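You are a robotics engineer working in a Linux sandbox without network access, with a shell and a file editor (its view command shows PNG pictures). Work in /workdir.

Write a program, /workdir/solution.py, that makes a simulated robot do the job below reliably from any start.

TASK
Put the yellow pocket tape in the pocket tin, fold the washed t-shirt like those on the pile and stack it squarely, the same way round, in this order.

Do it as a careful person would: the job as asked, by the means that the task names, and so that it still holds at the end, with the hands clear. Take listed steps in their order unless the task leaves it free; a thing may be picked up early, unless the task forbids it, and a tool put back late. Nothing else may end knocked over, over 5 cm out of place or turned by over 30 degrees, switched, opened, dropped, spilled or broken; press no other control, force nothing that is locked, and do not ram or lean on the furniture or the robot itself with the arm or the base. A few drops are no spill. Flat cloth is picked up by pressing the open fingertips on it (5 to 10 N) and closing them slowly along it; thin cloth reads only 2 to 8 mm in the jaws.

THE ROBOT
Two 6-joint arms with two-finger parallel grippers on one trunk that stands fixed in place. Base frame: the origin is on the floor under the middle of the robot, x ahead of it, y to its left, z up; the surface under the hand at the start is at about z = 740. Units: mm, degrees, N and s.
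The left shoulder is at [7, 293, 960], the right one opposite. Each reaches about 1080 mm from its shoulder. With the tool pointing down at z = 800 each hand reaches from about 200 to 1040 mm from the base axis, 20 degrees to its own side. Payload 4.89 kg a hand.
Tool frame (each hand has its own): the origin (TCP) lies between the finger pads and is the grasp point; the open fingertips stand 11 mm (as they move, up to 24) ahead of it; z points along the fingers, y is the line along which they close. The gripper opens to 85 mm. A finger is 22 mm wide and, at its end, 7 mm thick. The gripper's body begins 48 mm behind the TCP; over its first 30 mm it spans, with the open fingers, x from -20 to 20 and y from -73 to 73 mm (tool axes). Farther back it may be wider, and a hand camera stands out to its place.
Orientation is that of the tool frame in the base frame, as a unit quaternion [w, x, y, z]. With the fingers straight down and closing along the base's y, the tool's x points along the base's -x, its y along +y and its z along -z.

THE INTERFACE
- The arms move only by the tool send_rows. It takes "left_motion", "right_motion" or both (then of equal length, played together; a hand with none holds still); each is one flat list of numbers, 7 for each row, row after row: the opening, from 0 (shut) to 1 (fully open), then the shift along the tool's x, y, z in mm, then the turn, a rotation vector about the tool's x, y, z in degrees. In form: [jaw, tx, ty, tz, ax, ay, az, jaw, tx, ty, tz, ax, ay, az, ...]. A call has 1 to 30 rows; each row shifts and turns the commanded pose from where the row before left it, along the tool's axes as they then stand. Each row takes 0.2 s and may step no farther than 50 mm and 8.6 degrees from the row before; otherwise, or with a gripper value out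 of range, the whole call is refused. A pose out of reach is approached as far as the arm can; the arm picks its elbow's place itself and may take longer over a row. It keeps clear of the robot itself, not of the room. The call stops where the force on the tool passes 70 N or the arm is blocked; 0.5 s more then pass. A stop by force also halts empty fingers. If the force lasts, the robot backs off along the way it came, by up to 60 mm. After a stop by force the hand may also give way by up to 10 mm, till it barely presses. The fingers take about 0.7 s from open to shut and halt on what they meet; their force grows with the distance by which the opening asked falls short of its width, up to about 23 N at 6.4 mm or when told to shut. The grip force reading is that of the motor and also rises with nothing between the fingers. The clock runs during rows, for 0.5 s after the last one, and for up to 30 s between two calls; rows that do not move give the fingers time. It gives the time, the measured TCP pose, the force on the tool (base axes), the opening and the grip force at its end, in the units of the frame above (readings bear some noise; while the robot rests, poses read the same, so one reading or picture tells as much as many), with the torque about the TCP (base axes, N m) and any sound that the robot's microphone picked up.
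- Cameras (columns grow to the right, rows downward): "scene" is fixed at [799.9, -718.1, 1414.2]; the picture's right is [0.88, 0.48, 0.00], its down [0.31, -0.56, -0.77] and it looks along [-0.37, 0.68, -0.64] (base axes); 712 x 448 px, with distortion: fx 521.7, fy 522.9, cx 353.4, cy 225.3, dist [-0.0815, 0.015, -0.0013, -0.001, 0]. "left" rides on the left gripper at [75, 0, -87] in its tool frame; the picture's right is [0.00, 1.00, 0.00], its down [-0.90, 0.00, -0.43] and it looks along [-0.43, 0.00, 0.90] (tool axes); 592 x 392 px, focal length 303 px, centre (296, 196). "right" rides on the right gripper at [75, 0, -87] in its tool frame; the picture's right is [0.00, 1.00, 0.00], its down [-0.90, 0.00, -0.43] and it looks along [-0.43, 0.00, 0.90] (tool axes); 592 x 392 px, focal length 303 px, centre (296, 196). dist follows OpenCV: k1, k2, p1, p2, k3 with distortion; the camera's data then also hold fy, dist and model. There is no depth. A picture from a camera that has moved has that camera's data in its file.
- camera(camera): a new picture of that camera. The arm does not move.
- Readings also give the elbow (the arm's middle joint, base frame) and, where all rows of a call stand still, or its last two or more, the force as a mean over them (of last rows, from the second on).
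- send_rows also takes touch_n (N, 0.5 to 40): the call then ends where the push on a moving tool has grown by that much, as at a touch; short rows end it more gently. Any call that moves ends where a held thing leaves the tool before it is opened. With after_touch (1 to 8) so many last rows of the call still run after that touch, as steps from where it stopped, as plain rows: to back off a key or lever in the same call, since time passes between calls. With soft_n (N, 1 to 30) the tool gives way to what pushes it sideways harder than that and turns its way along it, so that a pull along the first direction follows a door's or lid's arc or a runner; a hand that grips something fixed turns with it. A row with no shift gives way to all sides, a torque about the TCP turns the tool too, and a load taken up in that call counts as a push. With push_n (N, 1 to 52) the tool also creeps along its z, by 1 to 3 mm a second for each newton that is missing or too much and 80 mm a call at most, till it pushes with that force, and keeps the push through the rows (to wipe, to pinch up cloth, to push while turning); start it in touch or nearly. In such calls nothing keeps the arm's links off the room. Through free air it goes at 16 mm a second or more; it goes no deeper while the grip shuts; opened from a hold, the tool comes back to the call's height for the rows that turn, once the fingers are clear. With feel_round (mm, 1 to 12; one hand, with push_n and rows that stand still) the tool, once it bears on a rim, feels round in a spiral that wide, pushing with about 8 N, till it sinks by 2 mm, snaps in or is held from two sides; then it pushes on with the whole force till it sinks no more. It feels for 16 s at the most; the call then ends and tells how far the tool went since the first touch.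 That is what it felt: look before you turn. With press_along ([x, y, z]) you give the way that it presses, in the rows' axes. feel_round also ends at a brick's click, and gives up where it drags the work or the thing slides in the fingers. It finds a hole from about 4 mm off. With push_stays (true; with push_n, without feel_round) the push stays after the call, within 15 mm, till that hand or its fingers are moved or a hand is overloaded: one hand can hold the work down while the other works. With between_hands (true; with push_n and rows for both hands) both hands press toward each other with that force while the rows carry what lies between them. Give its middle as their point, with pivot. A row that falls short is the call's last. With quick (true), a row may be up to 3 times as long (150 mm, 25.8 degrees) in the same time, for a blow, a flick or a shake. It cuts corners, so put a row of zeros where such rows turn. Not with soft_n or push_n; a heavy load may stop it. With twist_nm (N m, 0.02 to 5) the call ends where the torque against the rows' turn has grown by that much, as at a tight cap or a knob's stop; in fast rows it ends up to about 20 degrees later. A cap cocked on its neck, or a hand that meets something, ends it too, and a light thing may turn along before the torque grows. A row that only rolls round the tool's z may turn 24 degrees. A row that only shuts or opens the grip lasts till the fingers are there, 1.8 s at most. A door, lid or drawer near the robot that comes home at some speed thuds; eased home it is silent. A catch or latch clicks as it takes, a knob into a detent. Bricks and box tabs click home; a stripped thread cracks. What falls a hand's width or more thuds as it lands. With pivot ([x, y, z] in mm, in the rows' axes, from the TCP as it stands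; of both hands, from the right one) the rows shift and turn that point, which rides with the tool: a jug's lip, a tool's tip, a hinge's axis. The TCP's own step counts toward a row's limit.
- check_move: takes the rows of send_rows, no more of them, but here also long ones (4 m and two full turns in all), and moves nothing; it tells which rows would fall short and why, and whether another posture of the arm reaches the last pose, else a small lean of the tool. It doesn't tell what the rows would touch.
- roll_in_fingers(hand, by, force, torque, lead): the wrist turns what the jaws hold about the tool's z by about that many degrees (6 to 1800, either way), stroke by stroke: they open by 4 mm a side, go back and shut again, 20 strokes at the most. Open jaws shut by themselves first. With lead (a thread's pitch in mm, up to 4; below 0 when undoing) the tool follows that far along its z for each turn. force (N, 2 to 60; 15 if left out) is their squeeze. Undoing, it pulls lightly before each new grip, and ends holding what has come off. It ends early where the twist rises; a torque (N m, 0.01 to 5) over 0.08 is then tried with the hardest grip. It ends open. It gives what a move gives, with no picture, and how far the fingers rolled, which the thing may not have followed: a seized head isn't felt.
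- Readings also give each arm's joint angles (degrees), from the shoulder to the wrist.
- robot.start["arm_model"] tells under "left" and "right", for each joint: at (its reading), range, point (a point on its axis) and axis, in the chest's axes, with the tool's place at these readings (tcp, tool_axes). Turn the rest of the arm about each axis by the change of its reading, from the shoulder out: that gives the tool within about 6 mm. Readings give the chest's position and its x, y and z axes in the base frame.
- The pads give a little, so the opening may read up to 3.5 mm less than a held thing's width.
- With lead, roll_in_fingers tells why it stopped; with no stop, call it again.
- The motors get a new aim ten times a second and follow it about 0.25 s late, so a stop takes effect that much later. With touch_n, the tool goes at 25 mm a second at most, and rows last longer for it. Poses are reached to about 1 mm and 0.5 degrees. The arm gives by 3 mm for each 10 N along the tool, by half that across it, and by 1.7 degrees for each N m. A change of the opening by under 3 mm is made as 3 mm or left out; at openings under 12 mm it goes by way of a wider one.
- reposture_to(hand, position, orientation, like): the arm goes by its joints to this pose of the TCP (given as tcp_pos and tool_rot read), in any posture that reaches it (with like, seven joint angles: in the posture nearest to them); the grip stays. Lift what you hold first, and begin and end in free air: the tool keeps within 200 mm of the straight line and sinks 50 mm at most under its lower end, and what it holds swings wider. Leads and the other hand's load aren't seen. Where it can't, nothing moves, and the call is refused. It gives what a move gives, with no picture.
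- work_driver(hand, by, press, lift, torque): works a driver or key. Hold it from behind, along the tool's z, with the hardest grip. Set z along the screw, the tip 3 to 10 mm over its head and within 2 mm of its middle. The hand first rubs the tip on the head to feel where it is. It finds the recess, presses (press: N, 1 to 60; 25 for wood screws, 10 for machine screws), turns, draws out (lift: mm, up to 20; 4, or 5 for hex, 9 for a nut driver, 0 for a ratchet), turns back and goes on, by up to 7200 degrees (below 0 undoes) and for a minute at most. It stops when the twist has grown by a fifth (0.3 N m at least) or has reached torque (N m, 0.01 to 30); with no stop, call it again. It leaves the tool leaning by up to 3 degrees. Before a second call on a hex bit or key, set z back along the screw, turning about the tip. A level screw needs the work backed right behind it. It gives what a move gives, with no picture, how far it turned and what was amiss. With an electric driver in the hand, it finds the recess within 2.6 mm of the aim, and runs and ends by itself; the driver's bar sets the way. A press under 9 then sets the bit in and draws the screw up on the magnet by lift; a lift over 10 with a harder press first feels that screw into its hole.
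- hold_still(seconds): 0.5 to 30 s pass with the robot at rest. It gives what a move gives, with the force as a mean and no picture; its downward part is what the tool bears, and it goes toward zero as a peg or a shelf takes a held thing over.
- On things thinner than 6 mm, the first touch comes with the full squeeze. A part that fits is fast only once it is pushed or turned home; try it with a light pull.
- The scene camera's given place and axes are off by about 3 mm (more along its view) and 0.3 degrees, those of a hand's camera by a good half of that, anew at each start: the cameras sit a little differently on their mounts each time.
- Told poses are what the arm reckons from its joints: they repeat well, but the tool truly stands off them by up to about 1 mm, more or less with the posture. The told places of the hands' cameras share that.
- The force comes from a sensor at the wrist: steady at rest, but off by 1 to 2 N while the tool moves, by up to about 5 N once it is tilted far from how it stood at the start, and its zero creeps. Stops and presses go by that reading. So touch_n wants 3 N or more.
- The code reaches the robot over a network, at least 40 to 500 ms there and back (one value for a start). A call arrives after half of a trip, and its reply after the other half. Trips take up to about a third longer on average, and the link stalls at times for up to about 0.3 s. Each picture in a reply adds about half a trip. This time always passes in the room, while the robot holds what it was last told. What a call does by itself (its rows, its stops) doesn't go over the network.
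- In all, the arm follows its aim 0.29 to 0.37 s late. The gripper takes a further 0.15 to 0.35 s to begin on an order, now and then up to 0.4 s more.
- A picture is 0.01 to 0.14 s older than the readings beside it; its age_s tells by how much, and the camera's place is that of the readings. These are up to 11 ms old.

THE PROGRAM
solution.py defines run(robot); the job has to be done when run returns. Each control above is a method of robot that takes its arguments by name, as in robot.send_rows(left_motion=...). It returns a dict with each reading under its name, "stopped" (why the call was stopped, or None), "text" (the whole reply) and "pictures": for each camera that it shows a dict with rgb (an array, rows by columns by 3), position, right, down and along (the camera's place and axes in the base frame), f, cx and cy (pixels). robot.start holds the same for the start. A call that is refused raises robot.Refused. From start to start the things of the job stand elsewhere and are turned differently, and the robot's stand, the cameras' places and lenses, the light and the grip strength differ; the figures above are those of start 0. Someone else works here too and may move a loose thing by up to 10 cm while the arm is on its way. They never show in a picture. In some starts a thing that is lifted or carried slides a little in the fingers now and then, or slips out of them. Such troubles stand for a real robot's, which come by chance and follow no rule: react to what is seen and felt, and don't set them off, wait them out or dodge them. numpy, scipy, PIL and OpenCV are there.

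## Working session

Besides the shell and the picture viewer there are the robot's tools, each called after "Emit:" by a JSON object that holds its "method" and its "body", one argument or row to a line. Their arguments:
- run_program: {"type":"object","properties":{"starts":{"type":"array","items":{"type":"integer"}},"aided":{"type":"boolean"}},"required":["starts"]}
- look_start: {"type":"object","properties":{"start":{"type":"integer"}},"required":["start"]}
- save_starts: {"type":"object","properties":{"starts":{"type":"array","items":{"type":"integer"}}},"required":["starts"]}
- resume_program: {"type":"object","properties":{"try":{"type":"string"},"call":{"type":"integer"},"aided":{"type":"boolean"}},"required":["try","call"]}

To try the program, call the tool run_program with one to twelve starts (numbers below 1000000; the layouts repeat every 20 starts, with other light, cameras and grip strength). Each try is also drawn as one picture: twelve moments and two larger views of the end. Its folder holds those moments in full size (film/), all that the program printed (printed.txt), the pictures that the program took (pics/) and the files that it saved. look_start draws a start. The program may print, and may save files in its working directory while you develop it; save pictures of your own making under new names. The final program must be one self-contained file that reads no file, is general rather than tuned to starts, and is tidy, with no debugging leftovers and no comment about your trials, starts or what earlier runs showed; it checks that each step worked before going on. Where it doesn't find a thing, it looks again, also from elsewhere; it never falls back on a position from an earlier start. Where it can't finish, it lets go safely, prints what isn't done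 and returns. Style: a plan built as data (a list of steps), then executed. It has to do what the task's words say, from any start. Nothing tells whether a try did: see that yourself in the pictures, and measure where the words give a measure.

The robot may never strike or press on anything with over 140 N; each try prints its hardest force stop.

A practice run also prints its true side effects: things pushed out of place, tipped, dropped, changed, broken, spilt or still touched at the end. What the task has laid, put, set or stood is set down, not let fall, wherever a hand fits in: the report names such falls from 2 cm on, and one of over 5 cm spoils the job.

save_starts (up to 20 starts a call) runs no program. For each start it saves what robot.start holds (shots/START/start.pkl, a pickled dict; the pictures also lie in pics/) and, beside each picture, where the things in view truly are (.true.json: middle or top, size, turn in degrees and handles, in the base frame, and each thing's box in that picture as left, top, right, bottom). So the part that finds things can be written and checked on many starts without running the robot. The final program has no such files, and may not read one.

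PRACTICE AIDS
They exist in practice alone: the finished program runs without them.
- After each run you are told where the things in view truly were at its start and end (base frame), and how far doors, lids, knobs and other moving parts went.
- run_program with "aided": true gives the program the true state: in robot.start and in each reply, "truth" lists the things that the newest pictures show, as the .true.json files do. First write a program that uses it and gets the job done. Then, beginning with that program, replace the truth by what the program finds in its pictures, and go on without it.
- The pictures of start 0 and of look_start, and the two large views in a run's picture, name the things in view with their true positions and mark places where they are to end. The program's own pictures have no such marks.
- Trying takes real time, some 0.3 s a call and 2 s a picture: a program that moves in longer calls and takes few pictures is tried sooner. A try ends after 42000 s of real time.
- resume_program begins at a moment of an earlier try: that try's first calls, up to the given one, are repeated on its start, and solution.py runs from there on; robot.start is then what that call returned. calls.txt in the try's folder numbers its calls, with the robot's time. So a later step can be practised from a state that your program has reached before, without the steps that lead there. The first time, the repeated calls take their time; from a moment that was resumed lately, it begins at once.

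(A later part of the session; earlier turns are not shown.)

Emit:
{"method": "run_program", "body": {
  "starts": [7445,7449,7457,7450,7473,7440,7459,7446,7444,7448,7443,7456]
}}

```text
start 7445: the program ran to its end; ended at 191 s after 70 calls; force stops 0; side effects: none; picture: runs/039_start7445/film.png
truly, at the start (base frame, mm): yellow pocket tape middle [292.0, 149.0, 753.0], turned 56.0 degrees; pocket tin top [521.0, 225.0, 743.0], turned -98.0 degrees; washed orange crew t-shirt middle [605.0, -190.0, 742.0], its own corners (two of the hem, then the upper outer ends) [[238.0, 59.0, 742.0], [238.0, -439.0, 742.0], [787.0, -552.0, 741.0], [787.0, 172.0, 741.0]], the middle of its top edge [918.0, -190.0, 742.0], 100% lying open; pocket tin middle [521.0, 225.0, 754.0], turned -8.0 degrees
truly, at the end (base frame, mm): yellow pocket tape middle [524.0, 229.0, 757.0], turned -7.0 degrees; pocket tin top [521.0, 225.0, 743.0], turned -98.0 degrees; washed orange crew t-shirt middle [585.0, -34.0, 747.0], its own corners (two of the hem, then the upper outer ends) [[840.0, -161.0, 742.0], [354.0, -142.0, 742.0], [335.0, -88.0, 741.0], [814.0, -104.0, 745.0]], the middle of its top edge [595.0, -222.0, 742.0], 53% lying open; folded orange crew t-shirt middle [487.0, -738.0, 789.0], turned -104.0 degrees; pocket tin middle [521.0, 225.0, 754.0], turned -8.0 degrees
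Could not fold the sides under, onto the pile: motion must be a list of 7 to 210 entries.
Could not fold the sides under, onto the pile: motion must be a list of 7 to 210 entries.
Could not fold the sides under, onto the pile: motion must be a list of 7 to 210 entries.
Not done: fold the sides under, onto the pile; check the stack.

start 7449: the program ran to its end; ended at 192 s after 70 calls; force stops 0; side effects: none; picture: runs/039_start7449/film.png
truly, at the start (base frame, mm): yellow pocket tape middle [428.0, 325.0, 753.0], turned -164.0 degrees; pocket tin top [513.0, 186.0, 743.0], turned -107.0 degrees; washed orange crew t-shirt middle [705.0, -140.0, 742.0], its own corners (two of the hem, then the upper outer ends) [[338.0, 109.0, 742.0], [338.0, -389.0, 742.0], [887.0, -502.0, 741.0], [887.0, 222.0, 741.0]], the middle of its top edge [1018.0, -140.0, 742.0], 100% lying open; pocket tin middle [513.0, 186.0, 754.0], turned -17.0 degrees
truly, at the end (base frame, mm): yellow pocket tape middle [512.0, 185.0, 757.0], turned -108.0 degrees; pocket tin top [513.0, 186.0, 743.0], turned -107.0 degrees; washed orange crew t-shirt middle [574.0, -64.0, 745.0], its own corners (two of the hem, then the upper outer ends) [[824.0, -193.0, 742.0], [332.0, -207.0, 742.0], [319.0, -116.0, 741.0], [818.0, -100.0, 741.0]], the middle of its top edge [582.0, -254.0, 742.0], 55% lying open; folded orange crew t-shirt middle [562.0, -670.0, 789.0], turned -97.0 degrees; folded orange crew t-shirt middle [571.0, -683.0, 769.0], turned -96.0 degrees; folded orange crew t-shirt middle [577.0, -683.0, 749.0], turned -98.0 degrees; pocket tin middle [513.0, 186.0, 754.0], turned -17.0 degrees
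Could not fold the sides under, onto the pile: motion must be a list of 7 to 210 entries.
Could not fold the sides under, onto the pile: motion must be a list of 7 to 210 entries.
Could not fold the sides under, onto the pile: motion must be a list of 7 to 210 entries.
Not done: fold the sides under, onto the pile; check the stack.

start 7457: the program ran to its end; ended at 181 s after 70 calls; force stops 0; side effects: none; picture: runs/039_start7457/film.png
truly, at the start (base frame, mm): yellow pocket tape middle [382.0, 8.0, 753.0], turned 95.0 degrees; pocket tin top [550.0, 147.0, 743.0], turned -81.0 degrees; washed orange crew t-shirt middle [705.0, -340.0, 742.0], its own corners (two of the hem, then the upper outer ends) [[338.0, -91.0, 742.0], [338.0, -589.0, 742.0], [887.0, -702.0, 741.0], [887.0, 22.0, 741.0]], the middle of its top edge [1018.0, -340.0, 742.0], 100% lying open; pocket tin middle [550.0, 147.0, 754.0], turned 9.0 degrees
truly, at the end (base frame, mm): yellow pocket tape middle [549.0, 148.0, 757.0], turned 9.0 degrees; pocket tin top [550.0, 147.0, 743.0], turned -81.0 degrees; washed orange crew t-shirt middle [581.0, -80.0, 747.0], its own corners (two of the hem, then the upper outer ends) [[837.0, -199.0, 742.0], [340.0, -206.0, 744.0], [333.0, -159.0, 741.0], [797.0, -148.0, 754.0]], the middle of its top edge [591.0, -269.0, 742.0], 53% lying open; pocket tin middle [550.0, 147.0, 754.0], turned 9.0 degrees; folded orange crew t-shirt middle [649.0, -912.0, 789.0], turned -104.0 degrees; folded orange crew t-shirt middle [656.0, -921.0, 769.0], turned -103.0 degrees; folded orange crew t-shirt middle [661.0, -920.0, 749.0], turned -104.0 degrees
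Could not fold the sides under, onto the pile: motion must be a list of 7 to 210 entries.
Could not fold the sides under, onto the pile: motion must be a list of 7 to 210 entries.
Could not fold the sides under, onto the pile: motion must be a list of 7 to 210 entries.
Not done: fold the sides under, onto the pile; check the stack.

start 7450: the program ran to its end; ended at 190 s after 70 calls; force stops 0; side effects: none; picture: runs/039_start7450/film.png
truly, at the start (base frame, mm): yellow pocket tape middle [383.0, 127.0, 753.0], turned -124.0 degrees; pocket tin top [539.0, 259.0, 743.0], turned -118.0 degrees; washed orange crew t-shirt middle [655.0, -240.0, 742.0], its own corners (two of the hem, then the upper outer ends) [[288.0, 9.0, 742.0], [288.0, -489.0, 742.0], [838.0, -602.0, 741.0], [837.0, 122.0, 741.0]], the middle of its top edge [969.0, -240.0, 742.0], 100% lying open; pocket tin middle [539.0, 259.0, 754.0], turned -28.0 degrees
truly, at the end (base frame, mm): yellow pocket tape middle [540.0, 256.0, 757.0], turned 152.0 degrees; pocket tin top [539.0, 259.0, 743.0], turned -118.0 degrees; washed orange crew t-shirt middle [602.0, -16.0, 746.0], its own corners (two of the hem, then the upper outer ends) [[853.0, -140.0, 745.0], [362.0, -156.0, 742.0], [353.0, -68.0, 741.0], [848.0, -53.0, 741.0]], the middle of its top edge [608.0, -206.0, 742.0], 55% lying open; folded orange crew t-shirt middle [547.0, -805.0, 789.0], turned -101.0 degrees; pocket tin middle [539.0, 259.0, 754.0], turned -28.0 degrees; folded orange crew t-shirt middle [555.0, -818.0, 769.0], turned -99.0 degrees
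Could not fold the sides under, onto the pile: motion must be a list of 7 to 210 entries.
Could not fold the sides under, onto the pile: motion must be a list of 7 to 210 entries.
Could not fold the sides under, onto the pile: motion must be a list of 7 to 210 entries.
Not done: fold the sides under, onto the pile; check the stack.

start 7473: the program ran to its end; ended at 182 s after 70 calls; force stops 0; side effects: none; picture: runs/039_start7473/film.png
truly, at the start (base frame, mm): yellow pocket tape middle [366.0, 325.0, 753.0], turned 96.0 degrees; pocket tin top [565.0, 200.0, 743.0], turned -81.0 degrees; washed orange crew t-shirt middle [705.0, -140.0, 742.0], its own corners (two of the hem, then the upper outer ends) [[338.0, 109.0, 742.0], [338.0, -389.0, 742.0], [887.0, -502.0, 741.0], [887.0, 222.0, 741.0]], the middle of its top edge [1018.0, -140.0, 742.0], 100% lying open; pocket tin middle [565.0, 200.0, 754.0], turned 9.0 degrees
truly, at the end (base frame, mm): yellow pocket tape middle [567.0, 200.0, 757.0], turned 9.0 degrees; pocket tin top [565.0, 200.0, 743.0], turned -81.0 degrees; washed orange crew t-shirt middle [584.0, -45.0, 746.0], its own corners (two of the hem, then the upper outer ends) [[842.0, -159.0, 742.0], [349.0, -177.0, 742.0], [335.0, -110.0, 741.0], [822.0, -117.0, 745.0]], the middle of its top edge [593.0, -239.0, 742.0], 54% lying open; folded orange crew t-shirt middle [508.0, -598.0, 789.0], turned -92.0 degrees; folded orange crew t-shirt middle [518.0, -602.0, 769.0], turned -90.0 degrees; folded orange crew t-shirt middle [524.0, -606.0, 749.0], turned -92.0 degrees; pocket tin middle [565.0, 200.0, 754.0], turned 9.0 degrees
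Could not fold the sides under, onto the pile: motion must be a list of 7 to 210 entries.
Could not fold the sides under, onto the pile: motion must be a list of 7 to 210 entries.
Could not fold the sides under, onto the pile: motion must be a list of 7 to 210 entries.
Not done: fold the sides under, onto the pile; check the stack.

start 7440: the program ran to its end; ended at 202 s after 79 calls; force stops 0; side effects: none; picture: runs/039_start7440/film.png
truly, at the start (base frame, mm): yellow pocket tape middle [393.0, -2.0, 753.0], turned -92.0 degrees; pocket tin top [586.0, 75.0, 743.0], turned -58.0 degrees; washed orange crew t-shirt middle [605.0, -340.0, 742.0], its own corners (two of the hem, then the upper outer ends) [[238.0, -91.0, 742.0], [238.0, -589.0, 742.0], [788.0, -702.0, 741.0], [787.0, 22.0, 741.0]], the middle of its top edge [919.0, -340.0, 742.0], 100% lying open; pocket tin middle [586.0, 75.0, 754.0], turned 32.0 degrees
truly, at the end (base frame, mm): yellow pocket tape middle [586.0, 80.0, 757.0], turned -148.0 degrees; pocket tin top [586.0, 75.0, 743.0], turned -58.0 degrees; washed orange crew t-shirt middle [752.0, -245.0, 746.0], its own corners (two of the hem, then the upper outer ends) [[817.0, 29.0, 742.0], [928.0, -409.0, 741.0], [873.0, -471.0, 741.0], [728.0, 28.0, 741.0]], the middle of its top edge [930.0, -193.0, 742.0], 54% lying open; folded orange crew t-shirt middle [517.0, -877.0, 789.0], turned -94.0 degrees; folded orange crew t-shirt middle [527.0, -886.0, 769.0], turned -93.0 degrees; folded orange crew t-shirt middle [532.0, -888.0, 749.0], turned -94.0 degrees; pocket tin middle [586.0, 75.0, 754.0], turned 32.0 degrees
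Could not fold the sides under, onto the pile: motion must be a list of 7 to 210 entries.
Could not fold the sides under, onto the pile: motion must be a list of 7 to 210 entries.
Could not fold the sides under, onto the pile: motion must be a list of 7 to 210 entries.
Not done: fold the sides under, onto the pile; check the stack.

start 7459: the program ran to its end; ended at 201 s after 76 calls; force stops 0; side effects: none; picture: runs/039_start7459/film.png
truly, at the start (base frame, mm): yellow pocket tape middle [384.0, 220.0, 753.0], turned 7.0 degrees; pocket tin top [524.0, 89.0, 743.0], turned -63.0 degrees; washed orange crew t-shirt middle [655.0, -240.0, 742.0], its own corners (two of the hem, then the upper outer ends) [[288.0, 9.0, 742.0], [288.0, -489.0, 742.0], [837.0, -602.0, 741.0], [837.0, 122.0, 741.0]], the middle of its top edge [968.0, -240.0, 742.0], 100% lying open; pocket tin middle [524.0, 89.0, 754.0], turned 27.0 degrees
truly, at the end (base frame, mm): yellow pocket tape middle [521.0, 90.0, 757.0], turned -63.0 degrees; pocket tin top [521.0, 88.0, 743.0], turned -63.0 degrees; washed orange crew t-shirt middle [804.0, -83.0, 746.0], its own corners (two of the hem, then the upper outer ends) [[895.0, 178.0, 742.0], [967.0, -311.0, 742.0], [917.0, -317.0, 746.0], [834.0, 154.0, 745.0]], the middle of its top edge [993.0, -55.0, 742.0], 53% lying open; folded orange crew t-shirt middle [604.0, -817.0, 789.0], turned -67.0 degrees; folded orange crew t-shirt middle [611.0, -827.0, 769.0], turned -66.0 degrees; folded orange crew t-shirt middle [616.0, -827.0, 749.0], turned -67.0 degrees; pocket tin middle [521.0, 88.0, 754.0], turned 27.0 degrees
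Could not fold the sides under, onto the pile: motion must be a list of 7 to 210 entries.
Could not fold the sides under, onto the pile: motion must be a list of 7 to 210 entries.
Could not fold the sides under, onto the pile: motion must be a list of 7 to 210 entries.
Not done: fold the sides under, onto the pile; check the stack.

start 7446: the program ran to its end; ended at 194 s after 70 calls; force stops 0; side effects: none; picture: runs/039_start7446/film.png
truly, at the start (base frame, mm): yellow pocket tape middle [337.0, 211.0, 753.0], turned 11.0 degrees; pocket tin top [566.0, 151.0, 743.0], turned -115.0 degrees; washed orange crew t-shirt middle [655.0, -240.0, 742.0], its own corners (two of the hem, then the upper outer ends) [[288.0, 9.0, 742.0], [288.0, -489.0, 742.0], [837.0, -602.0, 741.0], [837.0, 122.0, 741.0]], the middle of its top edge [968.0, -240.0, 742.0], 100% lying open; pocket tin middle [566.0, 151.0, 754.0], turned -25.0 degrees
truly, at the end (base frame, mm): yellow pocket tape middle [567.0, 151.0, 757.0], turned 65.0 degrees; pocket tin top [566.0, 151.0, 743.0], turned -115.0 degrees; washed orange crew t-shirt middle [568.0, -96.0, 746.0], its own corners (two of the hem, then the upper outer ends) [[816.0, -228.0, 742.0], [327.0, -242.0, 742.0], [317.0, -150.0, 741.0], [820.0, -132.0, 741.0]], the middle of its top edge [575.0, -285.0, 742.0], 55% lying open; folded orange crew t-shirt middle [589.0, -813.0, 789.0], turned -95.0 degrees; folded orange crew t-shirt middle [599.0, -822.0, 769.0], turned -94.0 degrees; folded orange crew t-shirt middle [604.0, -825.0, 749.0], turned -96.0 degrees; pocket tin middle [566.0, 151.0, 754.0], turned -25.0 degrees
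Could not fold the sides under, onto the pile: motion must be a list of 7 to 210 entries.
Could not fold the sides under, onto the pile: motion must be a list of 7 to 210 entries.
Could not fold the sides under, onto the pile: motion must be a list of 7 to 210 entries.
Not done: fold the sides under, onto the pile; check the stack.

start 7444: the program ran to its end; ended at 226 s after 79 calls; force stops 0; side effects: none; picture: runs/039_start7444/film.png
truly, at the start (base frame, mm): yellow pocket tape middle [400.0, 119.0, 753.0], turned 66.0 degrees; pocket tin top [659.0, 160.0, 743.0], turned -73.0 degrees; washed orange crew t-shirt middle [705.0, -290.0, 742.0], its own corners (two of the hem, then the upper outer ends) [[338.0, -41.0, 742.0], [338.0, -539.0, 742.0], [887.0, -652.0, 741.0], [887.0, 72.0, 741.0]], the middle of its top edge [1018.0, -290.0, 742.0], 100% lying open; pocket tin middle [659.0, 160.0, 754.0], turned 17.0 degrees
truly, at the end (base frame, mm): yellow pocket tape middle [660.0, 164.0, 757.0], turned 18.0 degrees; pocket tin top [659.0, 160.0, 743.0], turned -73.0 degrees; washed orange crew t-shirt middle [798.0, -216.0, 747.0], its own corners (two of the hem, then the upper outer ends) [[844.0, 57.0, 742.0], [983.0, -414.0, 742.0], [913.0, -445.0, 741.0], [818.0, 40.0, 744.0]], the middle of its top edge [986.0, -165.0, 742.0], 53% lying open; folded orange crew t-shirt middle [542.0, -842.0, 789.0], turned -89.0 degrees; folded orange crew t-shirt middle [551.0, -843.0, 769.0], turned -88.0 degrees; pocket tin middle [659.0, 160.0, 754.0], turned 17.0 degrees
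Could not fold the sides under, onto the pile: motion must be a list of 7 to 210 entries.
Could not fold the sides under, onto the pile: motion must be a list of 7 to 210 entries.
Could not fold the sides under, onto the pile: motion must be a list of 7 to 210 entries.
Not done: fold the sides under, onto the pile; check the stack.

start 7448: the program ran to its end; ended at 217 s after 79 calls; force stops 0; side effects: none; picture: runs/039_start7448/film.png
truly, at the start (base frame, mm): yellow pocket tape middle [401.0, 55.0, 753.0], turned 9.0 degrees; pocket tin top [571.0, 31.0, 743.0], turned -101.0 degrees; washed orange crew t-shirt middle [705.0, -290.0, 742.0], its own corners (two of the hem, then the upper outer ends) [[338.0, -41.0, 742.0], [338.0, -539.0, 742.0], [888.0, -652.0, 741.0], [887.0, 72.0, 741.0]], the middle of its top edge [1019.0, -290.0, 742.0], 100% lying open; pocket tin middle [571.0, 31.0, 754.0], turned -11.0 degrees
truly, at the end (base frame, mm): yellow pocket tape middle [569.0, 33.0, 757.0], turned 79.0 degrees; pocket tin top [571.0, 31.0, 743.0], turned -101.0 degrees; washed orange crew t-shirt middle [785.0, 243.0, 746.0], its own corners (two of the hem, then the upper outer ends) [[982.0, 75.0, 742.0], [515.0, 170.0, 744.0], [527.0, 274.0, 741.0], [1011.0, 133.0, 741.0]], the middle of its top edge [737.0, 60.0, 742.0], 54% lying open; folded orange crew t-shirt middle [584.0, -800.0, 789.0], turned -89.0 degrees; folded orange crew t-shirt middle [593.0, -799.0, 769.0], turned -87.0 degrees; folded orange crew t-shirt middle [598.0, -802.0, 749.0], turned -89.0 degrees; pocket tin middle [571.0, 31.0, 754.0], turned -11.0 degrees
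Could not fold the sides under, onto the pile: motion must be a list of 7 to 210 entries.
Could not fold the sides under, onto the pile: motion must be a list of 7 to 210 entries.
Could not fold the sides under, onto the pile: motion must be a list of 7 to 210 entries.
Not done: fold the sides under, onto the pile; check the stack.

start 7443: the program ran to its end; ended at 185 s after 76 calls; force stops 0; side effects: none; picture: runs/039_start7443/film.png
truly, at the start (base frame, mm): yellow pocket tape middle [322.0, 275.0, 753.0], turned 62.0 degrees; pocket tin top [457.0, 156.0, 743.0], turned -64.0 degrees; washed orange crew t-shirt middle [605.0, -190.0, 742.0], its own corners (two of the hem, then the upper outer ends) [[238.0, 59.0, 742.0], [238.0, -439.0, 742.0], [787.0, -552.0, 741.0], [787.0, 172.0, 741.0]], the middle of its top edge [918.0, -190.0, 742.0], 100% lying open; pocket tin middle [457.0, 156.0, 754.0], turned 26.0 degrees
truly, at the end (base frame, mm): yellow pocket tape middle [456.0, 151.0, 757.0], turned 26.0 degrees; pocket tin top [457.0, 156.0, 743.0], turned -64.0 degrees; washed orange crew t-shirt middle [719.0, -19.0, 746.0], its own corners (two of the hem, then the upper outer ends) [[874.0, 210.0, 742.0], [798.0, -276.0, 742.0], [731.0, -277.0, 741.0], [833.0, 219.0, 745.0]], the middle of its top edge [913.0, -48.0, 742.0], 55% lying open; folded orange crew t-shirt middle [445.0, -749.0, 789.0], turned -100.0 degrees; folded orange crew t-shirt middle [454.0, -760.0, 769.0], turned -98.0 degrees; folded orange crew t-shirt middle [458.0, -760.0, 749.0], turned -100.0 degrees; pocket tin middle [457.0, 156.0, 754.0], turned 26.0 degrees
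Could not fold the sides under, onto the pile: motion must be a list of 7 to 210 entries.
Could not fold the sides under, onto the pile: motion must be a list of 7 to 210 entries.
Could not fold the sides under, onto the pile: motion must be a list of 7 to 210 entries.
Not done: fold the sides under, onto the pile; check the stack.

start 7456: the program ran to its end; ended at 195 s after 70 calls; force stops 0; side effects: none; picture: runs/039_start7456/film.png
truly, at the start (base frame, mm): yellow pocket tape middle [402.0, 119.0, 753.0], turned -151.0 degrees; pocket tin top [558.0, 258.0, 743.0], turned -96.0 degrees; washed orange crew t-shirt middle [705.0, -190.0, 742.0], its own corners (two of the hem, then the upper outer ends) [[338.0, 59.0, 742.0], [338.0, -439.0, 742.0], [887.0, -552.0, 741.0], [887.0, 172.0, 741.0]], the middle of its top edge [1018.0, -190.0, 742.0], 100% lying open; pocket tin middle [558.0, 258.0, 754.0], turned -6.0 degrees
truly, at the end (base frame, mm): yellow pocket tape middle [559.0, 256.0, 757.0], turned -96.0 degrees; pocket tin top [558.0, 258.0, 743.0], turned -96.0 degrees; washed orange crew t-shirt middle [592.0, -15.0, 746.0], its own corners (two of the hem, then the upper outer ends) [[852.0, -135.0, 742.0], [359.0, -160.0, 742.0], [339.0, -75.0, 741.0], [829.0, -99.0, 745.0]], the middle of its top edge [601.0, -206.0, 742.0], 53% lying open; folded orange crew t-shirt middle [534.0, -689.0, 789.0], turned -95.0 degrees; folded orange crew t-shirt middle [545.0, -697.0, 769.0], turned -94.0 degrees; folded orange crew t-shirt middle [549.0, -700.0, 749.0], turned -95.0 degrees; pocket tin middle [558.0, 258.0, 754.0], turned -6.0 degrees
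Could not fold the sides under, onto the pile: motion must be a list of 7 to 210 entries.
Could not fold the sides under, onto the pile: motion must be a list of 7 to 210 entries.
Could not fold the sides under, onto the pile: motion must be a list of 7 to 210 entries.
Not done: fold the sides under, onto the pile; check the stack.
```

```bash
cd /workdir; ls; ls dev dev/src; cat dev/build.sh; cat dev/src/e_hands.py
```

```text
__pycache__
dev
pics
runs
shots
solution.py
start0
dev:
a.png
b.png
bound.pkl
bound2.pkl
bound3.pkl
build.sh
e1.py
e2.py
e3.py
e4.py
e5.py
e6.py
e7.py
faults.py
feat.npy
feat2.npy
fit0.pkl
fit1.pkl
gen.py
gen2.py
geo.py
kin.py
layouts.py
lib.py
log.py
m_left.png
m_right.png
m_scene.png
meas.py
mk.sh
mkvar.py
mock.py
mock6.py
mockfull.py
mont.py
o0.txt
o1.txt
opt.py
optC.py
ortho.py
p0.pkl
p1.pkl
pk.py
pk2.py
pk3.py
pk4.py
pk5.py
plan.py
q0.pkl
q1.pkl
queue.txt
r1.py
show.py
src
src_018
src_020
src_033
src_036
src_038
src_J
st013.py
t.py
t10.py
t11.py
t12.py
t13.py
t14.py
t15.py
t16.py
t17.py
t18.py
t19.py
t2.py
t20.py
t21.py
t22.py
t23.py
t24.py
t25.py
t26.py
t27.py
t28.py
t29.py
t3.py
t30.py
t31.py
t32.py
t33.py
t34.py
t35.py
t36.py
t37.py
t38.py
t39.py
t4.py
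t40.py
t41.py
t42.py
t43.py
t44.py
t45.py
t46.py
t47.py
t48.py
t49.py
t5.py
t50.py
t51.py
t52.py
t53.py
t6.py
t7.py
t8.py
t9.py
test_plan.py
test_planC.py
test_vis.py
tv.py
var.py
var0.py
views.py
x1.py
x10.py
x11.py
x12.py
x13.py
x14.py
x15.py
x2.py
x3.py
x4.py
x5.py
x6.py
x7.py
x8.py
x9.py

dev/src:
a_head.py
b_vision.py
c_arm.py
d_plan.py
e_hands.py
f_job.py
#!/bin/bash
cd /workdir/dev; cat src/[a-z]_*.py "$@" > /workdir/solution.py
# ---------------------------------------------------------------- moving

def paced(keys, step, ramp):
    """Poses along the keys, a row apart, that start and end gently."""
    dense = finer(keys, 12)
    lengths = []
    for hand in BOTH:
        tcp, turn = tool_frame(dense[:, hand])
        lengths += [np.linalg.norm(np.diff(tcp, axis=0), axis=1) / step,
                    np.degrees((turn[:-1].inv() * turn[1:]).magnitude()) / 7.5]
    covered = np.r_[0, np.cumsum(np.max(lengths, 0) + 1e-6)]
    for count in itertools.count(1):
        speed = np.minimum(1, np.minimum(np.arange(1, count + 1), np.arange(count, 0, -1)) / ramp)
        if speed.sum() >= covered[-1]:
            at = np.interp(speed.cumsum() / speed.sum() * covered[-1], covered, np.arange(len(dense)))
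            return between(dense, at)


def raised(poses):
    """Both hands' poses at cruising height or above, drawn in where that is out of reach."""
    poses = poses.copy()
    for hand, pose in enumerate(poses):
        if pose[2] < CRUISE:
            pose[2] = CRUISE
            pose[:2] -= max(0, 8 - posture(hand, pose[None])[1][0]) * unit(bearing(hand, pose))
    return poses


def arguments(motions):
    return {NAMES[hand] + '_motion': np.round(rows, 3).ravel().tolist() for hand, rows in motions.items()}


class Hands:
    """Moves the arms through hand poses, and reads and looks with them."""

    def __init__(self, robot):
        self.robot = robot
        self.far_edge = 1000.0
        self.note(robot.start)
        self.jaws = [min(1.0, self.width(hand) / STROKE) for hand in BOTH]

    def note(self, readings):
        self.readings = readings
        self.poses = np.array([self.read_pose(hand) for hand in BOTH])

    def read_pose(self, hand):
        tcp, turn, joints = (np.array(self.readings[f'{NAMES[hand]}_{key}'], float)
                             for key in ('tcp_pos', 'tool_rot', 'joint angles'))
        wound = joints[0] - joints[-1]
        return hand_pose(tcp, Rotation.from_quat(np.roll(turn, -1)), wound if hand == RIGHT else -wound)

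    def width(self, hand):
        return self.readings[NAMES[hand] + '_grip_width']

    def rows(self, path, hands):
        """The rows that take these hands from where they are along a path."""
        motions = {}
        for hand in hands:
            tcp, turn = tool_frame(np.vstack([self.poses[hand], path[:, hand]]))
            back = turn[:-1].inv()
            motions[hand] = np.c_[np.full(len(path), self.jaws[hand]), back.apply(np.diff(tcp, axis=0)),
                                  (back * turn[1:]).as_rotvec(degrees=True)]
        return motions

    def send(self, motions, **options):
        self.note(self.robot.send_rows(**arguments(motions), **options))
        return self.readings['stopped']

    def can_follow(self, path):
        return 'fall short' not in self.robot.check_move(**arguments(self.rows(path, BOTH)))['text']

    def grip(self, hands, openings, **options):
        """Take the jaws through these openings where they stand."""
        stopped = self.send({hand: [(opening, 0, 0, 0, 0, 0, 0) for opening in openings] for hand in hands},
                            **options)
        for hand in hands:
            self.jaws[hand] = openings[-1]
        if stopped:
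            raise Trouble(stopped)

    def follow(self, keys, step=45, ramp=2, hands=BOTH, **options):
        """Move through poses of both hands; tells whether a touch that was asked for ended it."""
        path = paced(np.array([self.poses, *keys]), step, ramp)
        for part in np.array_split(path, -(-len(path) // 30)):
            stopped = self.send(self.rows(part, hands), **options)
            if stopped and 'touch_n' in options and 'as was asked' in stopped:
                return True
            if stopped:
                raise Trouble(stopped)
            if np.abs(self.poses - part[-1]).max() > 15:
                raise Trouble('an arm fell short of its aim')
        return False

    def move(self, hand, *poses, **options):
        """Move one hand straight through poses."""
        keys = np.tile(self.poses, (len(poses), 1, 1))
        keys[:, hand] = poses
        return self.follow(keys, hands=[hand], **options)

    def route(self, end, room):
        """Keys to poses of both hands, over the things and round each other."""
        stops = np.array([self.poses, raised(self.poses), PARKED, raised(end), end])
        onward = [(0, 1), (1, 2, 3), (2, 3), (3, 4), (4,)]

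        @functools.cache
        def way_on(at):
            """The cost and the keys of the best way on, with each hand at one of its stops."""
            ways = []
            for after in itertools.product(onward[at[LEFT]], onward[at[RIGHT]]):
                if after != at:
                    leg = np.array([stops[at, BOTH], stops[after, BOTH]])
                    tight = np.maximum(0, room - margins(finer(leg, 12), self.far_edge)[1:])
                    length = np.linalg.norm(leg[1] - leg[0], axis=1).max() + 5
                    cost, keys = way_on(after)
                    ways.append((cost + length * (1 + (tight ** 2).mean()), [leg[1], *keys]))
            return min(ways, key=lambda way: way[0], default=(0, []))
        return way_on((0, 0))[1]

    def travel(self, goals):
        """Bring hands to poses; a hand that would be in the way is parked."""
        end = np.array([goals.get(hand, self.poses[hand]) for hand in BOTH])
        if margins(end[None], self.far_edge)[0, 0] < 35:
            end = np.array([goals.get(hand, PARKED[hand]) for hand in BOTH])
        try:
            self.follow(self.route(end, 25))
        except Trouble:
            self.follow(self.route(PARKED, 50))
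            self.follow(self.route(end, 50))

    def rest(self, seconds):
        self.note(self.robot.hold_still(seconds=seconds))

    def picture(self, hand):
        return View(self.robot.camera(camera=NAMES[hand])['pictures'][NAMES[hand]])

    def look(self, targets, height, yaw=0):
        """Views of one point for each hand that is given one; the other is parked."""
        self.travel({hand: view_pose(hand, np.asarray(targets[hand], float), height, yaw)
                     if hand in targets else PARKED[hand] for hand in BOTH})
        return [self.picture(hand) for hand in targets]

    def withdraw(self):
        """Draw low hands back along their fingers, then up a little."""
        low = self.poses[:, 2:3] < CRUISE
        back = drawn_back(self.poses, 35 * low)
        self.follow([back, above(back, 25 * low)], step=30)
```

```bash
cd /workdir; cat dev/src/a_head.py dev/src/c_arm.py dev/src/d_plan.py
```

```text
"""Put the pocket tape in the tin, then fold the t-shirt and stack it on the pile.

The shirt lies face up, so every fold goes under: both hands pinch the fold line,
lift until the cloth hangs and lay it down again.  The first hold folds it across,
on the table; the second makes both side folds, straight onto the pile.  That takes
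both hands, so a pile beyond the left hand's reach is slid nearer and later back.

Units are mm and degrees in the base frame.  A thing's pose is (x, y, heading); a
hand's pose is (x, y, z of the shut fingertips, yaw, lean toward x, lean toward y).
"""
import functools
import itertools
from collections import namedtuple

import cv2
import numpy as np
from scipy.optimize import least_squares
from scipy.spatial import ConvexHull
from scipy.spatial.transform import Rotation

BOTH = LEFT, RIGHT = 0, 1
NAMES = ('left', 'right')
TABLE = 740.0                       # height of the work top
CRUISE = TABLE + 150                # fingertips clear everything on it
STROKE = 85.0                       # of the jaws
TIP = 24.0                          # shut fingertips ahead of the TCP
UP = np.array([0.0, 0.0, 1.0])


class Trouble(Exception):
    """A step did not work out."""


# ---------------------------------------------------------------- plane geometry

def unit(angle):
    angle = np.radians(angle)
    return np.stack([np.cos(angle), np.sin(angle)], -1)


def wrap(angle, period=360):
    return (angle + period / 2) % period - period / 2


def placed(pose, points):
    """Points (along, to the left) of a thing's own frame, in the base frame."""
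    pose, points = np.asarray(pose, float)[..., None, :], np.asarray(points, float)
    return (pose[..., :2] + points[..., :1] * unit(pose[..., 2])
            + points[..., 1:2] * unit(pose[..., 2] + 90))


def shifted(pose, along, left):
    return np.r_[placed(pose, [(along, left)])[0], pose[2]]


def above(poses, height):
    return poses + height * np.eye(6)[2]


def relative(pose, point):
    offset = np.asarray(point)[:2] - pose[:2]
    return np.array([offset @ unit(pose[2]), offset @ unit(pose[2] + 90)])


def mirrored(half):
    """A clockwise outline from its left half."""
    return np.array(half + [(s, -t) for s, t in half[::-1] if t], float)


def rectangle(back, front, right, left):
    return np.array([(back, left), (front, left), (front, right), (back, right)], float)


def separation(first, second):
    """Room between clockwise convex polygons; negative where they overlap."""
    rooms = []
    for own, other in ((first, second), (second, first)):
        edges = np.roll(own, -1, -2) - own
        normals = edges[..., ::-1] * [-1, 1] / np.linalg.norm(edges, axis=-1, keepdims=True)
        depth = other @ normals.swapaxes(-1, -2) - (own * normals).sum(-1)[..., None, :]
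        rooms.append(depth.min(-2).max(-1))
    return np.maximum(*rooms)


def between(keys, at):
    """Rows of keys, interpolated at fractional row numbers."""
    keys = np.asarray(keys, float)
    index = np.minimum(np.asarray(at).astype(int), len(keys) - 2)
    part = (at - index).reshape((-1,) + (1,) * (keys.ndim - 1))
    return keys[index] * (1 - part) + keys[index + 1] * part


def finer(keys, parts):
    return between(keys, np.linspace(0, len(keys) - 1, parts * (len(keys) - 1) + 1))


# ---------------------------------------------------------------- the arms

SHOULDERS = np.array([(60, 420, 960), (60, -420, 960)], float)
UPPER_ARM, FOREARM, WRIST_ASIDE, WRIST_BACK, HAND = 425, 392, 134, 100, 242
LINK_RADII = np.array([85, 82, 47, 84, 50, 68, 38, 39, 39, 35, 22, 21.0])
SLAB = np.array([160, 555, 797])              # the arms' mounting: its front, sides and top
FINGERS_DOWN = Rotation.from_quat([0, 1, 0, 0])
CAMERA = np.array([75, 0, -87 - TIP])         # from the fingertips, tool axes
PARKED = np.array([(450, 330, 1000, 0, 0, 0), (450, -680, 1000, 0, 0, 0)], float)


def leaning(lean):
    return Rotation.from_rotvec(np.stack([lean[..., 1], -lean[..., 0], 0 * lean[..., 0]], -1), degrees=True)


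def tool_frame(pose):
    """TCP and orientation of hand poses."""
    turn = leaning(pose[..., 4:]) * Rotation.from_rotvec(pose[..., 3:4] * UP, degrees=True) * FINGERS_DOWN
    return pose[..., :3] - turn.apply(TIP * UP), turn


def hand_pose(tcp, turn, near_yaw):
    along = turn.apply(UP)
    aside = np.linalg.norm(along[:2])
    lean = along[:2] * np.degrees(np.arctan2(aside, -along[2])) / max(aside, 1e-9)
    ahead = (leaning(lean).inv() * turn).apply([-1, 0, 0])
    yaw = near_yaw + wrap(np.degrees(np.arctan2(ahead[1], ahead[0])) - near_yaw)
    return np.r_[tcp + TIP * along, yaw, lean]


def drawn_back(poses, way):
    """Hand poses moved back along their fingers."""
    along = leaning(poses.reshape(-1, 6)[:, 4:]).apply(-UP)
    return poses - way * np.c_[along, 0 * along].reshape(poses.shape)


def bearing(hand, point):
    offset = point[..., :2] - SHOULDERS[hand, :2]
    return np.degrees(np.arctan2(offset[..., 1], offset[..., 0]))


def posture(hand, poses):
    """The links as segments, the reach to spare and the last joint's angle for hand poses."""
    tcp, turn = tool_frame(poses)
    mirror = np.array([1, 1 if hand == RIGHT else -1, 1])
    tcp = (tcp - SHOULDERS[hand]) * mirror
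    x, y, z = (turn.apply(axis) * mirror for axis in np.eye(3))
    wrist = tcp - HAND * z
    radius = np.hypot(wrist[:, 0], wrist[:, 1])
    swing = np.degrees(np.arctan2(wrist[:, 1], wrist[:, 0]) - np.arcsin(np.minimum(1, WRIST_ASIDE / radius)))
    out = np.c_[unit(swing), 0 * swing]
    side = np.cross(UP, out)
    last = np.cross(z, side)
    last /= np.linalg.norm(last, axis=1, keepdims=True)
    end = wrist - WRIST_BACK * last
    span = np.hypot((end * out).sum(1), end[:, 2])
    bend = np.clip((UPPER_ARM ** 2 + span ** 2 - FOREARM ** 2) / (2 * UPPER_ARM * span), -1, 1)
    rise = (np.arctan2(end[:, 2], (end * out).sum(1)) + np.arccos(bend))[:, None]
    elbow = UPPER_ARM * (np.cos(rise) * out + np.sin(rise) * UP)
    knuckle = end - WRIST_ASIDE * side
    links = [(0 * out - 100 * UP, 0 * out + 20 * UP), (135 * side, 0.11 * elbow + 140 * side),
             (138 * side, elbow + 138 * side), (0.93 * elbow + 162 * side, elbow + 24 * side),
             (elbow - 7 * side, knuckle - 7 * side), (0.11 * elbow + 0.89 * knuckle, knuckle),
             (knuckle - 25 * side, end), (end - 22 * last, wrist), (wrist - 31 * z, tcp - 87 * z),
             (tcp - 55 * z - 47 * y, tcp - 55 * z + 47 * y), (tcp - 60 * z, tcp),
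             (tcp - 100 * z - 41 * x, tcp - 100 * z + 74 * x)]
    twist = np.degrees(np.arctan2((np.cross(x, last) * z).sum(1), -(last * x).sum(1)))
    upright = swing - mirror[1] * poses[:, 3]
    spare = np.min([UPPER_ARM + FOREARM - span, span - 150, radius - 170], 0)
    return ((np.array(links) * mirror + SHOULDERS[hand]).transpose(2, 0, 1, 3), spare,
            upright + wrap(twist - upright))


def link_gap(first, second):
    """The least room between the outer links of one arm and the inner links of another."""
    dot = functools.partial(np.einsum, '...k,...k')
    one, two = np.diff(first, axis=2), np.diff(second, axis=2).swapaxes(1, 2)
    offset = first[:, :, None, 0] - second[:, None, :, 0]
    both, on_one, on_two = dot(one, two), dot(one, offset), dot(two, offset)
    long_one, long_two = dot(one, one), dot(two, two)
    s = np.clip((both * on_two - on_one * long_two) / (long_one * long_two - both ** 2 + 1), 0, 1)
    t = np.clip((both * s + on_two) / long_two, 0, 1)
    s = np.clip((both * t - on_one) / long_one, 0, 1)
    offset += s[..., None] * one - t[..., None] * two
    radii = LINK_RADII[-first.shape[1]:, None] + LINK_RADII[:second.shape[1]]
    return (np.sqrt(dot(offset, offset)) - radii).min((1, 2))


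def box_gap(links, pose, extent):
    """The least room between the outer links of an arm and a box that stands on the floor."""
    points = links[:, :, None, 0] + np.linspace(0, 1, 5)[:, None] * np.diff(links, axis=2)
    points[..., :2] = (points[..., :2] - pose[:2]) @ unit(pose[2] + np.array([0, 90])).T
    outside = np.linalg.norm(np.maximum(0, np.abs(points) - extent), axis=-1)
    return (outside.min(2) - LINK_RADII[-links.shape[1]:]).min(1)


def margins(path, far_edge, pile=None):
    """Room (mm) at poses of both hands: between the arms, then for each in reach, at the wrist's
    end, to the wall, to its own shoulder, to the slab and to the pile."""
    arms = [posture(hand, path[:, hand]) for hand in BOTH]
    rooms = [link_gap(arms[LEFT][0], arms[RIGHT][0]) - 12]
    for links, spare, twist in arms:
        rooms += [spare, 3 * (172 - np.abs(twist)),
                  far_edge + 90 - (links[..., 0] + LINK_RADII[:, None]).max((1, 2)),
                  link_gap(links[:, 7:], links[:, :3]) - 12, box_gap(links[:, 9:], np.zeros(3), SLAB) + 5]
        if pile is not None:
            rooms.append(box_gap(links[:, 9:], pile, np.r_[PILE_HALF, PILE_TOP]) + 15)
    return np.stack(rooms, 1)


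def view_pose(hand, target, height, yaw):
    """A reachable pose that shows the target clear of the fingers, from as near above as can be."""
    inward = -unit(bearing(hand, target))
    yaw = bearing(hand, target) + wrap(yaw - bearing(hand, target), 180)
    for back in range(0, 700, 20):
        lean = -inward * np.degrees(np.arctan2(back, height)) - 12 * unit(yaw)
        pose = np.r_[target[:2] + back * inward, TABLE + height, yaw, lean]
        pose[:3] -= tool_frame(pose)[1].apply(CAMERA)
        if posture(hand, pose[None])[1][0] > 20:
            return pose
    raise Trouble('there is no place to look from')


# ---------------------------------------------------------------- planning the folds

# A fold gives stations for the line from the left hand's pinch to the right one's, first in the
# frame of what is picked up and then in that of where it is laid.  A station is the line's middle
# (along, to the left, height), its turn, its rise and the fingers' roll across it.  A move is the
# station that it ends at, its step per row, and the seconds that the cloth then hangs at rest.
# `pitches` sets the left fingers' lean along the line at some stations; elsewhere it is free.
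# The jaws begin a pinch at `opening`; they read `thickness` at least if it caught every layer.
Fold = namedtuple('Fold', 'thing span floor lift lay moves pitches opening thickness')
CROSS_FOLD = Fold(thing=SHIRT, span=430, floor=TABLE,
                  lift=[(CREASE, 0, 2, -90, 0, 0), (CREASE, 0, 400, -90, 0, 0)],
                  lay=[(744, 0, 372, -90, 0, 10), (384, 0, 35, -90, 0, 20), (342, 0, 13, -90, 0, 22)],
                  moves=[(1, 35, 0), (2, 35, 1.5), (4, 25, 0)], pitches={}, opening=0.5, thickness=1.5)
# The hands go out to the right and come back, which makes the right fold.  The stiff crease hangs
# curled to the right, so the left hand lags as it lands and draws it out before it sinks.
SIDE_FOLDS = Fold(thing=FOLDED, span=271, floor=PILE_TOP,
                  lift=[(492.5, 132, 4, 0, 0, 0), (492.5, 32, 503, 0, 0, 0)],
                  lay=[(-21, 102, 503, -20, 0, 0), (-15, 17, 385, -23, 0, 0), (-8, -115, 318, -5, -6, 0),
                       (-6, -145, 260, 0, 12, 0), (-6, -90, 222, 0, 12, 0), (-21, 40, 34, 0, 0, 0),
                       (-21, 109, 18, 0, 0, 0)],
                  moves=[(1, 40, 0), (2, 35, 1.5), (5, 25, 0), (8, 20, 0)],
                  pitches={2: 3, 3: 3, 4: -4, 5: -9, 6: -13, 7: -12}, opening=0.7, thickness=5.3)
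LEG = 4                             # poses of a path from one station to the next
BRUSH = 15                          # by so much the cloth's edge may meet the tin or the pile
FOLDED_BODY = rectangle(CREASE, 660, -BODY_HALF, BODY_HALF)
FOLDED_AREA = mirrored([(CREASE - 5, 255), (405, 305), (590, 310), (660, 245), (705, 78)])


def stations(pose, table, floor):
    """A fold's stations in the base frame, for one pose or many."""
    table = np.array(table, float)
    rows = np.broadcast_to(table, np.shape(pose)[:-1] + table.shape).copy()
    rows[..., :2] = placed(pose, table)
    rows[..., 2] += floor
    rows[..., 3] += np.asarray(pose)[..., 2:]
    return rows


def fingertips(rows, span):
    half = np.concatenate([unit(rows[..., 3]) * span, rows[..., 4:5]], -1) / 2
    return np.stack([rows[..., :3] - half, rows[..., :3] + half], -2)


def lean_limit(z):
    return np.clip(28 + (z - TABLE) / 11, 28, 60)


def rough_room(rows, span, far_edge):
    """Room over a set of stations: in reach with the hands leaning out, to the slab and to the wall."""
    tips = fingertips(rows, span)
    offset = tips - SHOULDERS
    distance = np.linalg.norm(offset[..., :2], axis=-1)
    z = tips[..., 2]
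    in_line = np.abs((offset[..., :2] * unit(rows[..., 3:4])).sum(-1)) / distance
    rise = np.radians(np.where(z < TABLE + 8, 22 * in_line, lean_limit(z) - 4)) - np.arctan2(HAND + TIP, WRIST_BACK)
    hand = np.hypot(HAND + TIP, WRIST_BACK)
    out = np.sqrt((UPPER_ARM + FOREARM) ** 2 - (offset[..., 2] - hand * np.sin(rise)) ** 2) + hand * np.cos(rise)
    return np.min([np.hypot(out, WRIST_ASIDE) - distance, distance - 280, tips[..., 0] - SLAB[0] - 40,
                   far_edge + 62 - tips[..., 0]], (0, -1, -2))


def with_ends(path):
    """A fold's path with the poses before the pinch and after the release."""
    return np.r_[above(path[:1], 45), path, above(drawn_back(path[-1:], 35), 25)]


def plan_fold(fold, source, target, pile, far_edge):
    """Paths of both hands that make a fold, the one with the most room first."""
    rows = np.vstack([stations(source, fold.lift, TABLE), stations(target, fold.lay, fold.floor)])
    dense = finer(rows, LEG)
    tips = fingertips(dense, fold.span)
    line = dense[:, 3, None, None]
    firm = np.where(rows[:, 2] < fold.floor + 60, 0.3, 0.04)[:, None, None, None] * [1, 1, 3]

    def paths(turns, flips):
        """Turns are pitch along the line, roll across it and skew, by station, variant and hand."""
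        turns = turns.copy()
        turns[0, ..., 1] = 0                # both fingertips must meet the cloth together
        turns = finer(turns, LEG)
        lean = turns[..., :1] * unit(line) + turns[..., 1:2] * unit(line + 90)
        return np.concatenate([np.broadcast_to(tips[:, None], turns.shape),
                               (line + flips + turns[..., 2])[..., None], lean], -1)

    def costs(variants, flips):
        turns = variants.reshape(-1, len(rows), 2, 3).swapaxes(0, 1)
        poses = paths(turns, flips)
        poses = with_ends(poses[::2])
        room = margins(poses.reshape(-1, 2, 6), far_edge, pile).reshape(*poses.shape[:2], -1)
        steep = np.linalg.norm(poses[..., 4:], axis=-1) - lean_limit(poses[..., 2])
        wanted = np.stack(np.broadcast_arrays(turns[0, ..., 0], rows[:, 5, None, None], 0), -1)
        terms = [np.maximum(0, 25 - room), 2 * np.maximum(0, steep), firm * (turns - wanted),
                 0.3 * turns[:1, ..., 0], 0.05 * np.diff(turns, axis=0)]
        terms += [2 * (turns[None, station, :, LEFT, 0] - pitch) for station, pitch in fold.pitches.items()]
        return np.hstack([term.swapaxes(0, 1).reshape(turns.shape[1], -1) for term in terms])

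    def slopes(turns, flips):
        return (costs(turns + 0.01 * np.eye(len(turns)), flips) - costs(turns, flips)).T / 0.01

    choices = []
    for hand in BOTH:
        twists = {flip: np.abs(dense[:, 3] + flip - bearing(hand, tips[:, hand])).max() for flip in (0, 180, -180)}
        choices.append([flip for flip in twists if twists[flip] <= max(150, min(twists.values()) + 20)])
    fits = []
    for flips, (pitch, roll) in itertools.product(itertools.product(*choices), [(0, 0), (-22, 0), (0, -30)]):
        start = np.zeros((len(rows), 2, 3))
        start[:2, :, 0] = pitch, -pitch
        start[2:, LEFT, 1] = roll
        fit = least_squares(lambda turns, flips: costs(turns, flips)[0], start.ravel(), slopes,
                            args=(flips,), x_scale=10, ftol=0.01, max_nfev=30)
        fits.append((fit.cost, paths(fit.x.reshape(-1, 1, 2, 3), flips)[:, 0]))
    return [path for _, path in sorted(fits, key=lambda fit: fit[0])]


def push_poses(pile, goal, lean):
    """The right hand's poses for a push through the pile's middle: ready, in touch, at the end, away."""
    endwise = np.abs(relative(pile, goal)).argmax() == 0
    pile, depth = pile + (0, 0, 90 * endwise), PILE_HALF[0 if endwise else 1]
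    along, left = relative(pile, goal)
    inward = np.sign(left) * unit(pile[2] + 90)
    contact = shifted(pile, np.clip(-0.85 * depth * along / abs(left), -60, 60), 0)[:2] - (depth + 11) * inward
    way = shifted(pile, 1.15 * along, left)[:2] - pile[:2]          # the pile lags a slanting push
    spots = contact + np.outer([0, 0, 1, 1], way) - np.outer([24, 0, 0, 24], inward)
    return [np.r_[spot, TABLE - 6, pile[2] - 90, lean * inward] for spot in spots]


def swept_by(pile, goal):
    """The area that the pile passes over."""
    length, width = PILE_HALF
    corners = placed([pile, goal], rectangle(-length, length + 15, -width, width)).reshape(-1, 2)
    return corners[ConvexHull(corners).vertices[::-1]]


def shirt_places(tin, edges):
    """Where the shirt might lie between its folds, and the room that each place roughly leaves."""
    grid = np.stack(np.meshgrid(np.arange(edges.near + 150, edges.far - 130, 12), np.arange(-500, 500, 16),
                                np.arange(-112, 49, 8)), -1).reshape(-1, 3)
    places = np.c_[placed(grid, [-FOLDED_BODY.mean(0)])[:, 0], grid[:, 2]]
    x, y = placed(places, FOLDED_BODY).T
    rooms = np.min([separation(placed(places, FOLDED_AREA), tin) + BRUSH,
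                    x.min(0) - edges.near + 20, edges.far + 20 - x.max(0), edges.left + 20 - y.max(0),
                    rough_room(stations(places, CROSS_FOLD.lay, TABLE), CROSS_FOLD.span, edges.far),
                    rough_room(stations(places, SIDE_FOLDS.lift, TABLE), SIDE_FOLDS.span, edges.far)], 0)
    return places[rooms > 5], rooms[rooms > 5]


def pile_spots(pile, tin, edges):
    """Where the pile might be slid, the room that this roughly leaves, and what speaks against it."""
    for left, skew in [(0, 0), *itertools.product(range(40, 860, 20), range(-16, 28, 4))]:
        spot = shifted(pile, -left * np.tan(np.radians(skew)), left)
        room = rough_room(stations(spot, SIDE_FOLDS.lay, PILE_TOP), SIDE_FOLDS.span, edges.far)
        if left:
            swept = swept_by(pile, spot)
            pushes = [(PARKED[LEFT], pose) for pose in push_poses(pile, spot, 0) + push_poses(spot, pile, 10)]
            room = min(room, swept[:, 0].min() - max(edges.near - 100, SLAB[0]), separation(swept, tin) - 40,
                       10 + margins(np.array(pushes), edges.far).min())
        if room > 5:
            yield spot, min(room, 45), 0.015 * left + 0.03 * skew ** 2


def plan_layout(shirt, tin, pile, edges):
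    """Paths for the cross fold, where it lays the shirt, and where the pile stands for the side folds."""
    tin = placed(tin, TIN.outline)
    places, rooms = shirt_places(tin, edges)
    areas = placed(places, FOLDED_AREA)
    spots, scores = [], []
    for spot, room, drawback in pile_spots(pile, tin, edges):
        clear = separation(areas, swept_by(pile, spot)) + BRUSH
        spots.append(spot)
        scores.append(np.where(clear > 5, np.minimum(room, np.minimum(rooms, clear)), -np.inf)
                      + 0.04 * (np.minimum(rooms, 70) + np.minimum(clear, 70)) - drawback)
    spots, scores = np.array(spots), np.array(scores)
    best_room, best = 3, None
    for _ in range(20):
        if best_room > 18 or not np.isfinite(scores).any():
            break
        i, j = np.unravel_index(scores.argmax(), scores.shape)
        cross = plan_fold(CROSS_FOLD, shirt, places[j], pile, edges.far)
        sides = plan_fold(SIDE_FOLDS, places[j], spots[i], spots[i], edges.far)
        rooms = margins(with_ends(sides[0]), edges.far, spots[i])
        at_place = min(margins(with_ends(cross[0]), edges.far, pile).min(), rooms[:LEG + 3].min())
        at_spot = rooms[LEG + 3:].min()
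        if min(at_place, at_spot) > best_room:
            best_room, best = min(at_place, at_spot), (cross, places[j], spots[i])
        if at_place < at_spot:
            scores[:, np.abs(areas - areas[j]).max((1, 2)) < 50] = -np.inf
        else:
            scores[np.abs(spots - spots[i]).max(1) < 25] = -np.inf
    if best is None:
        raise Trouble('there is no room within reach of both hands to fold the shirt')
    return best
```

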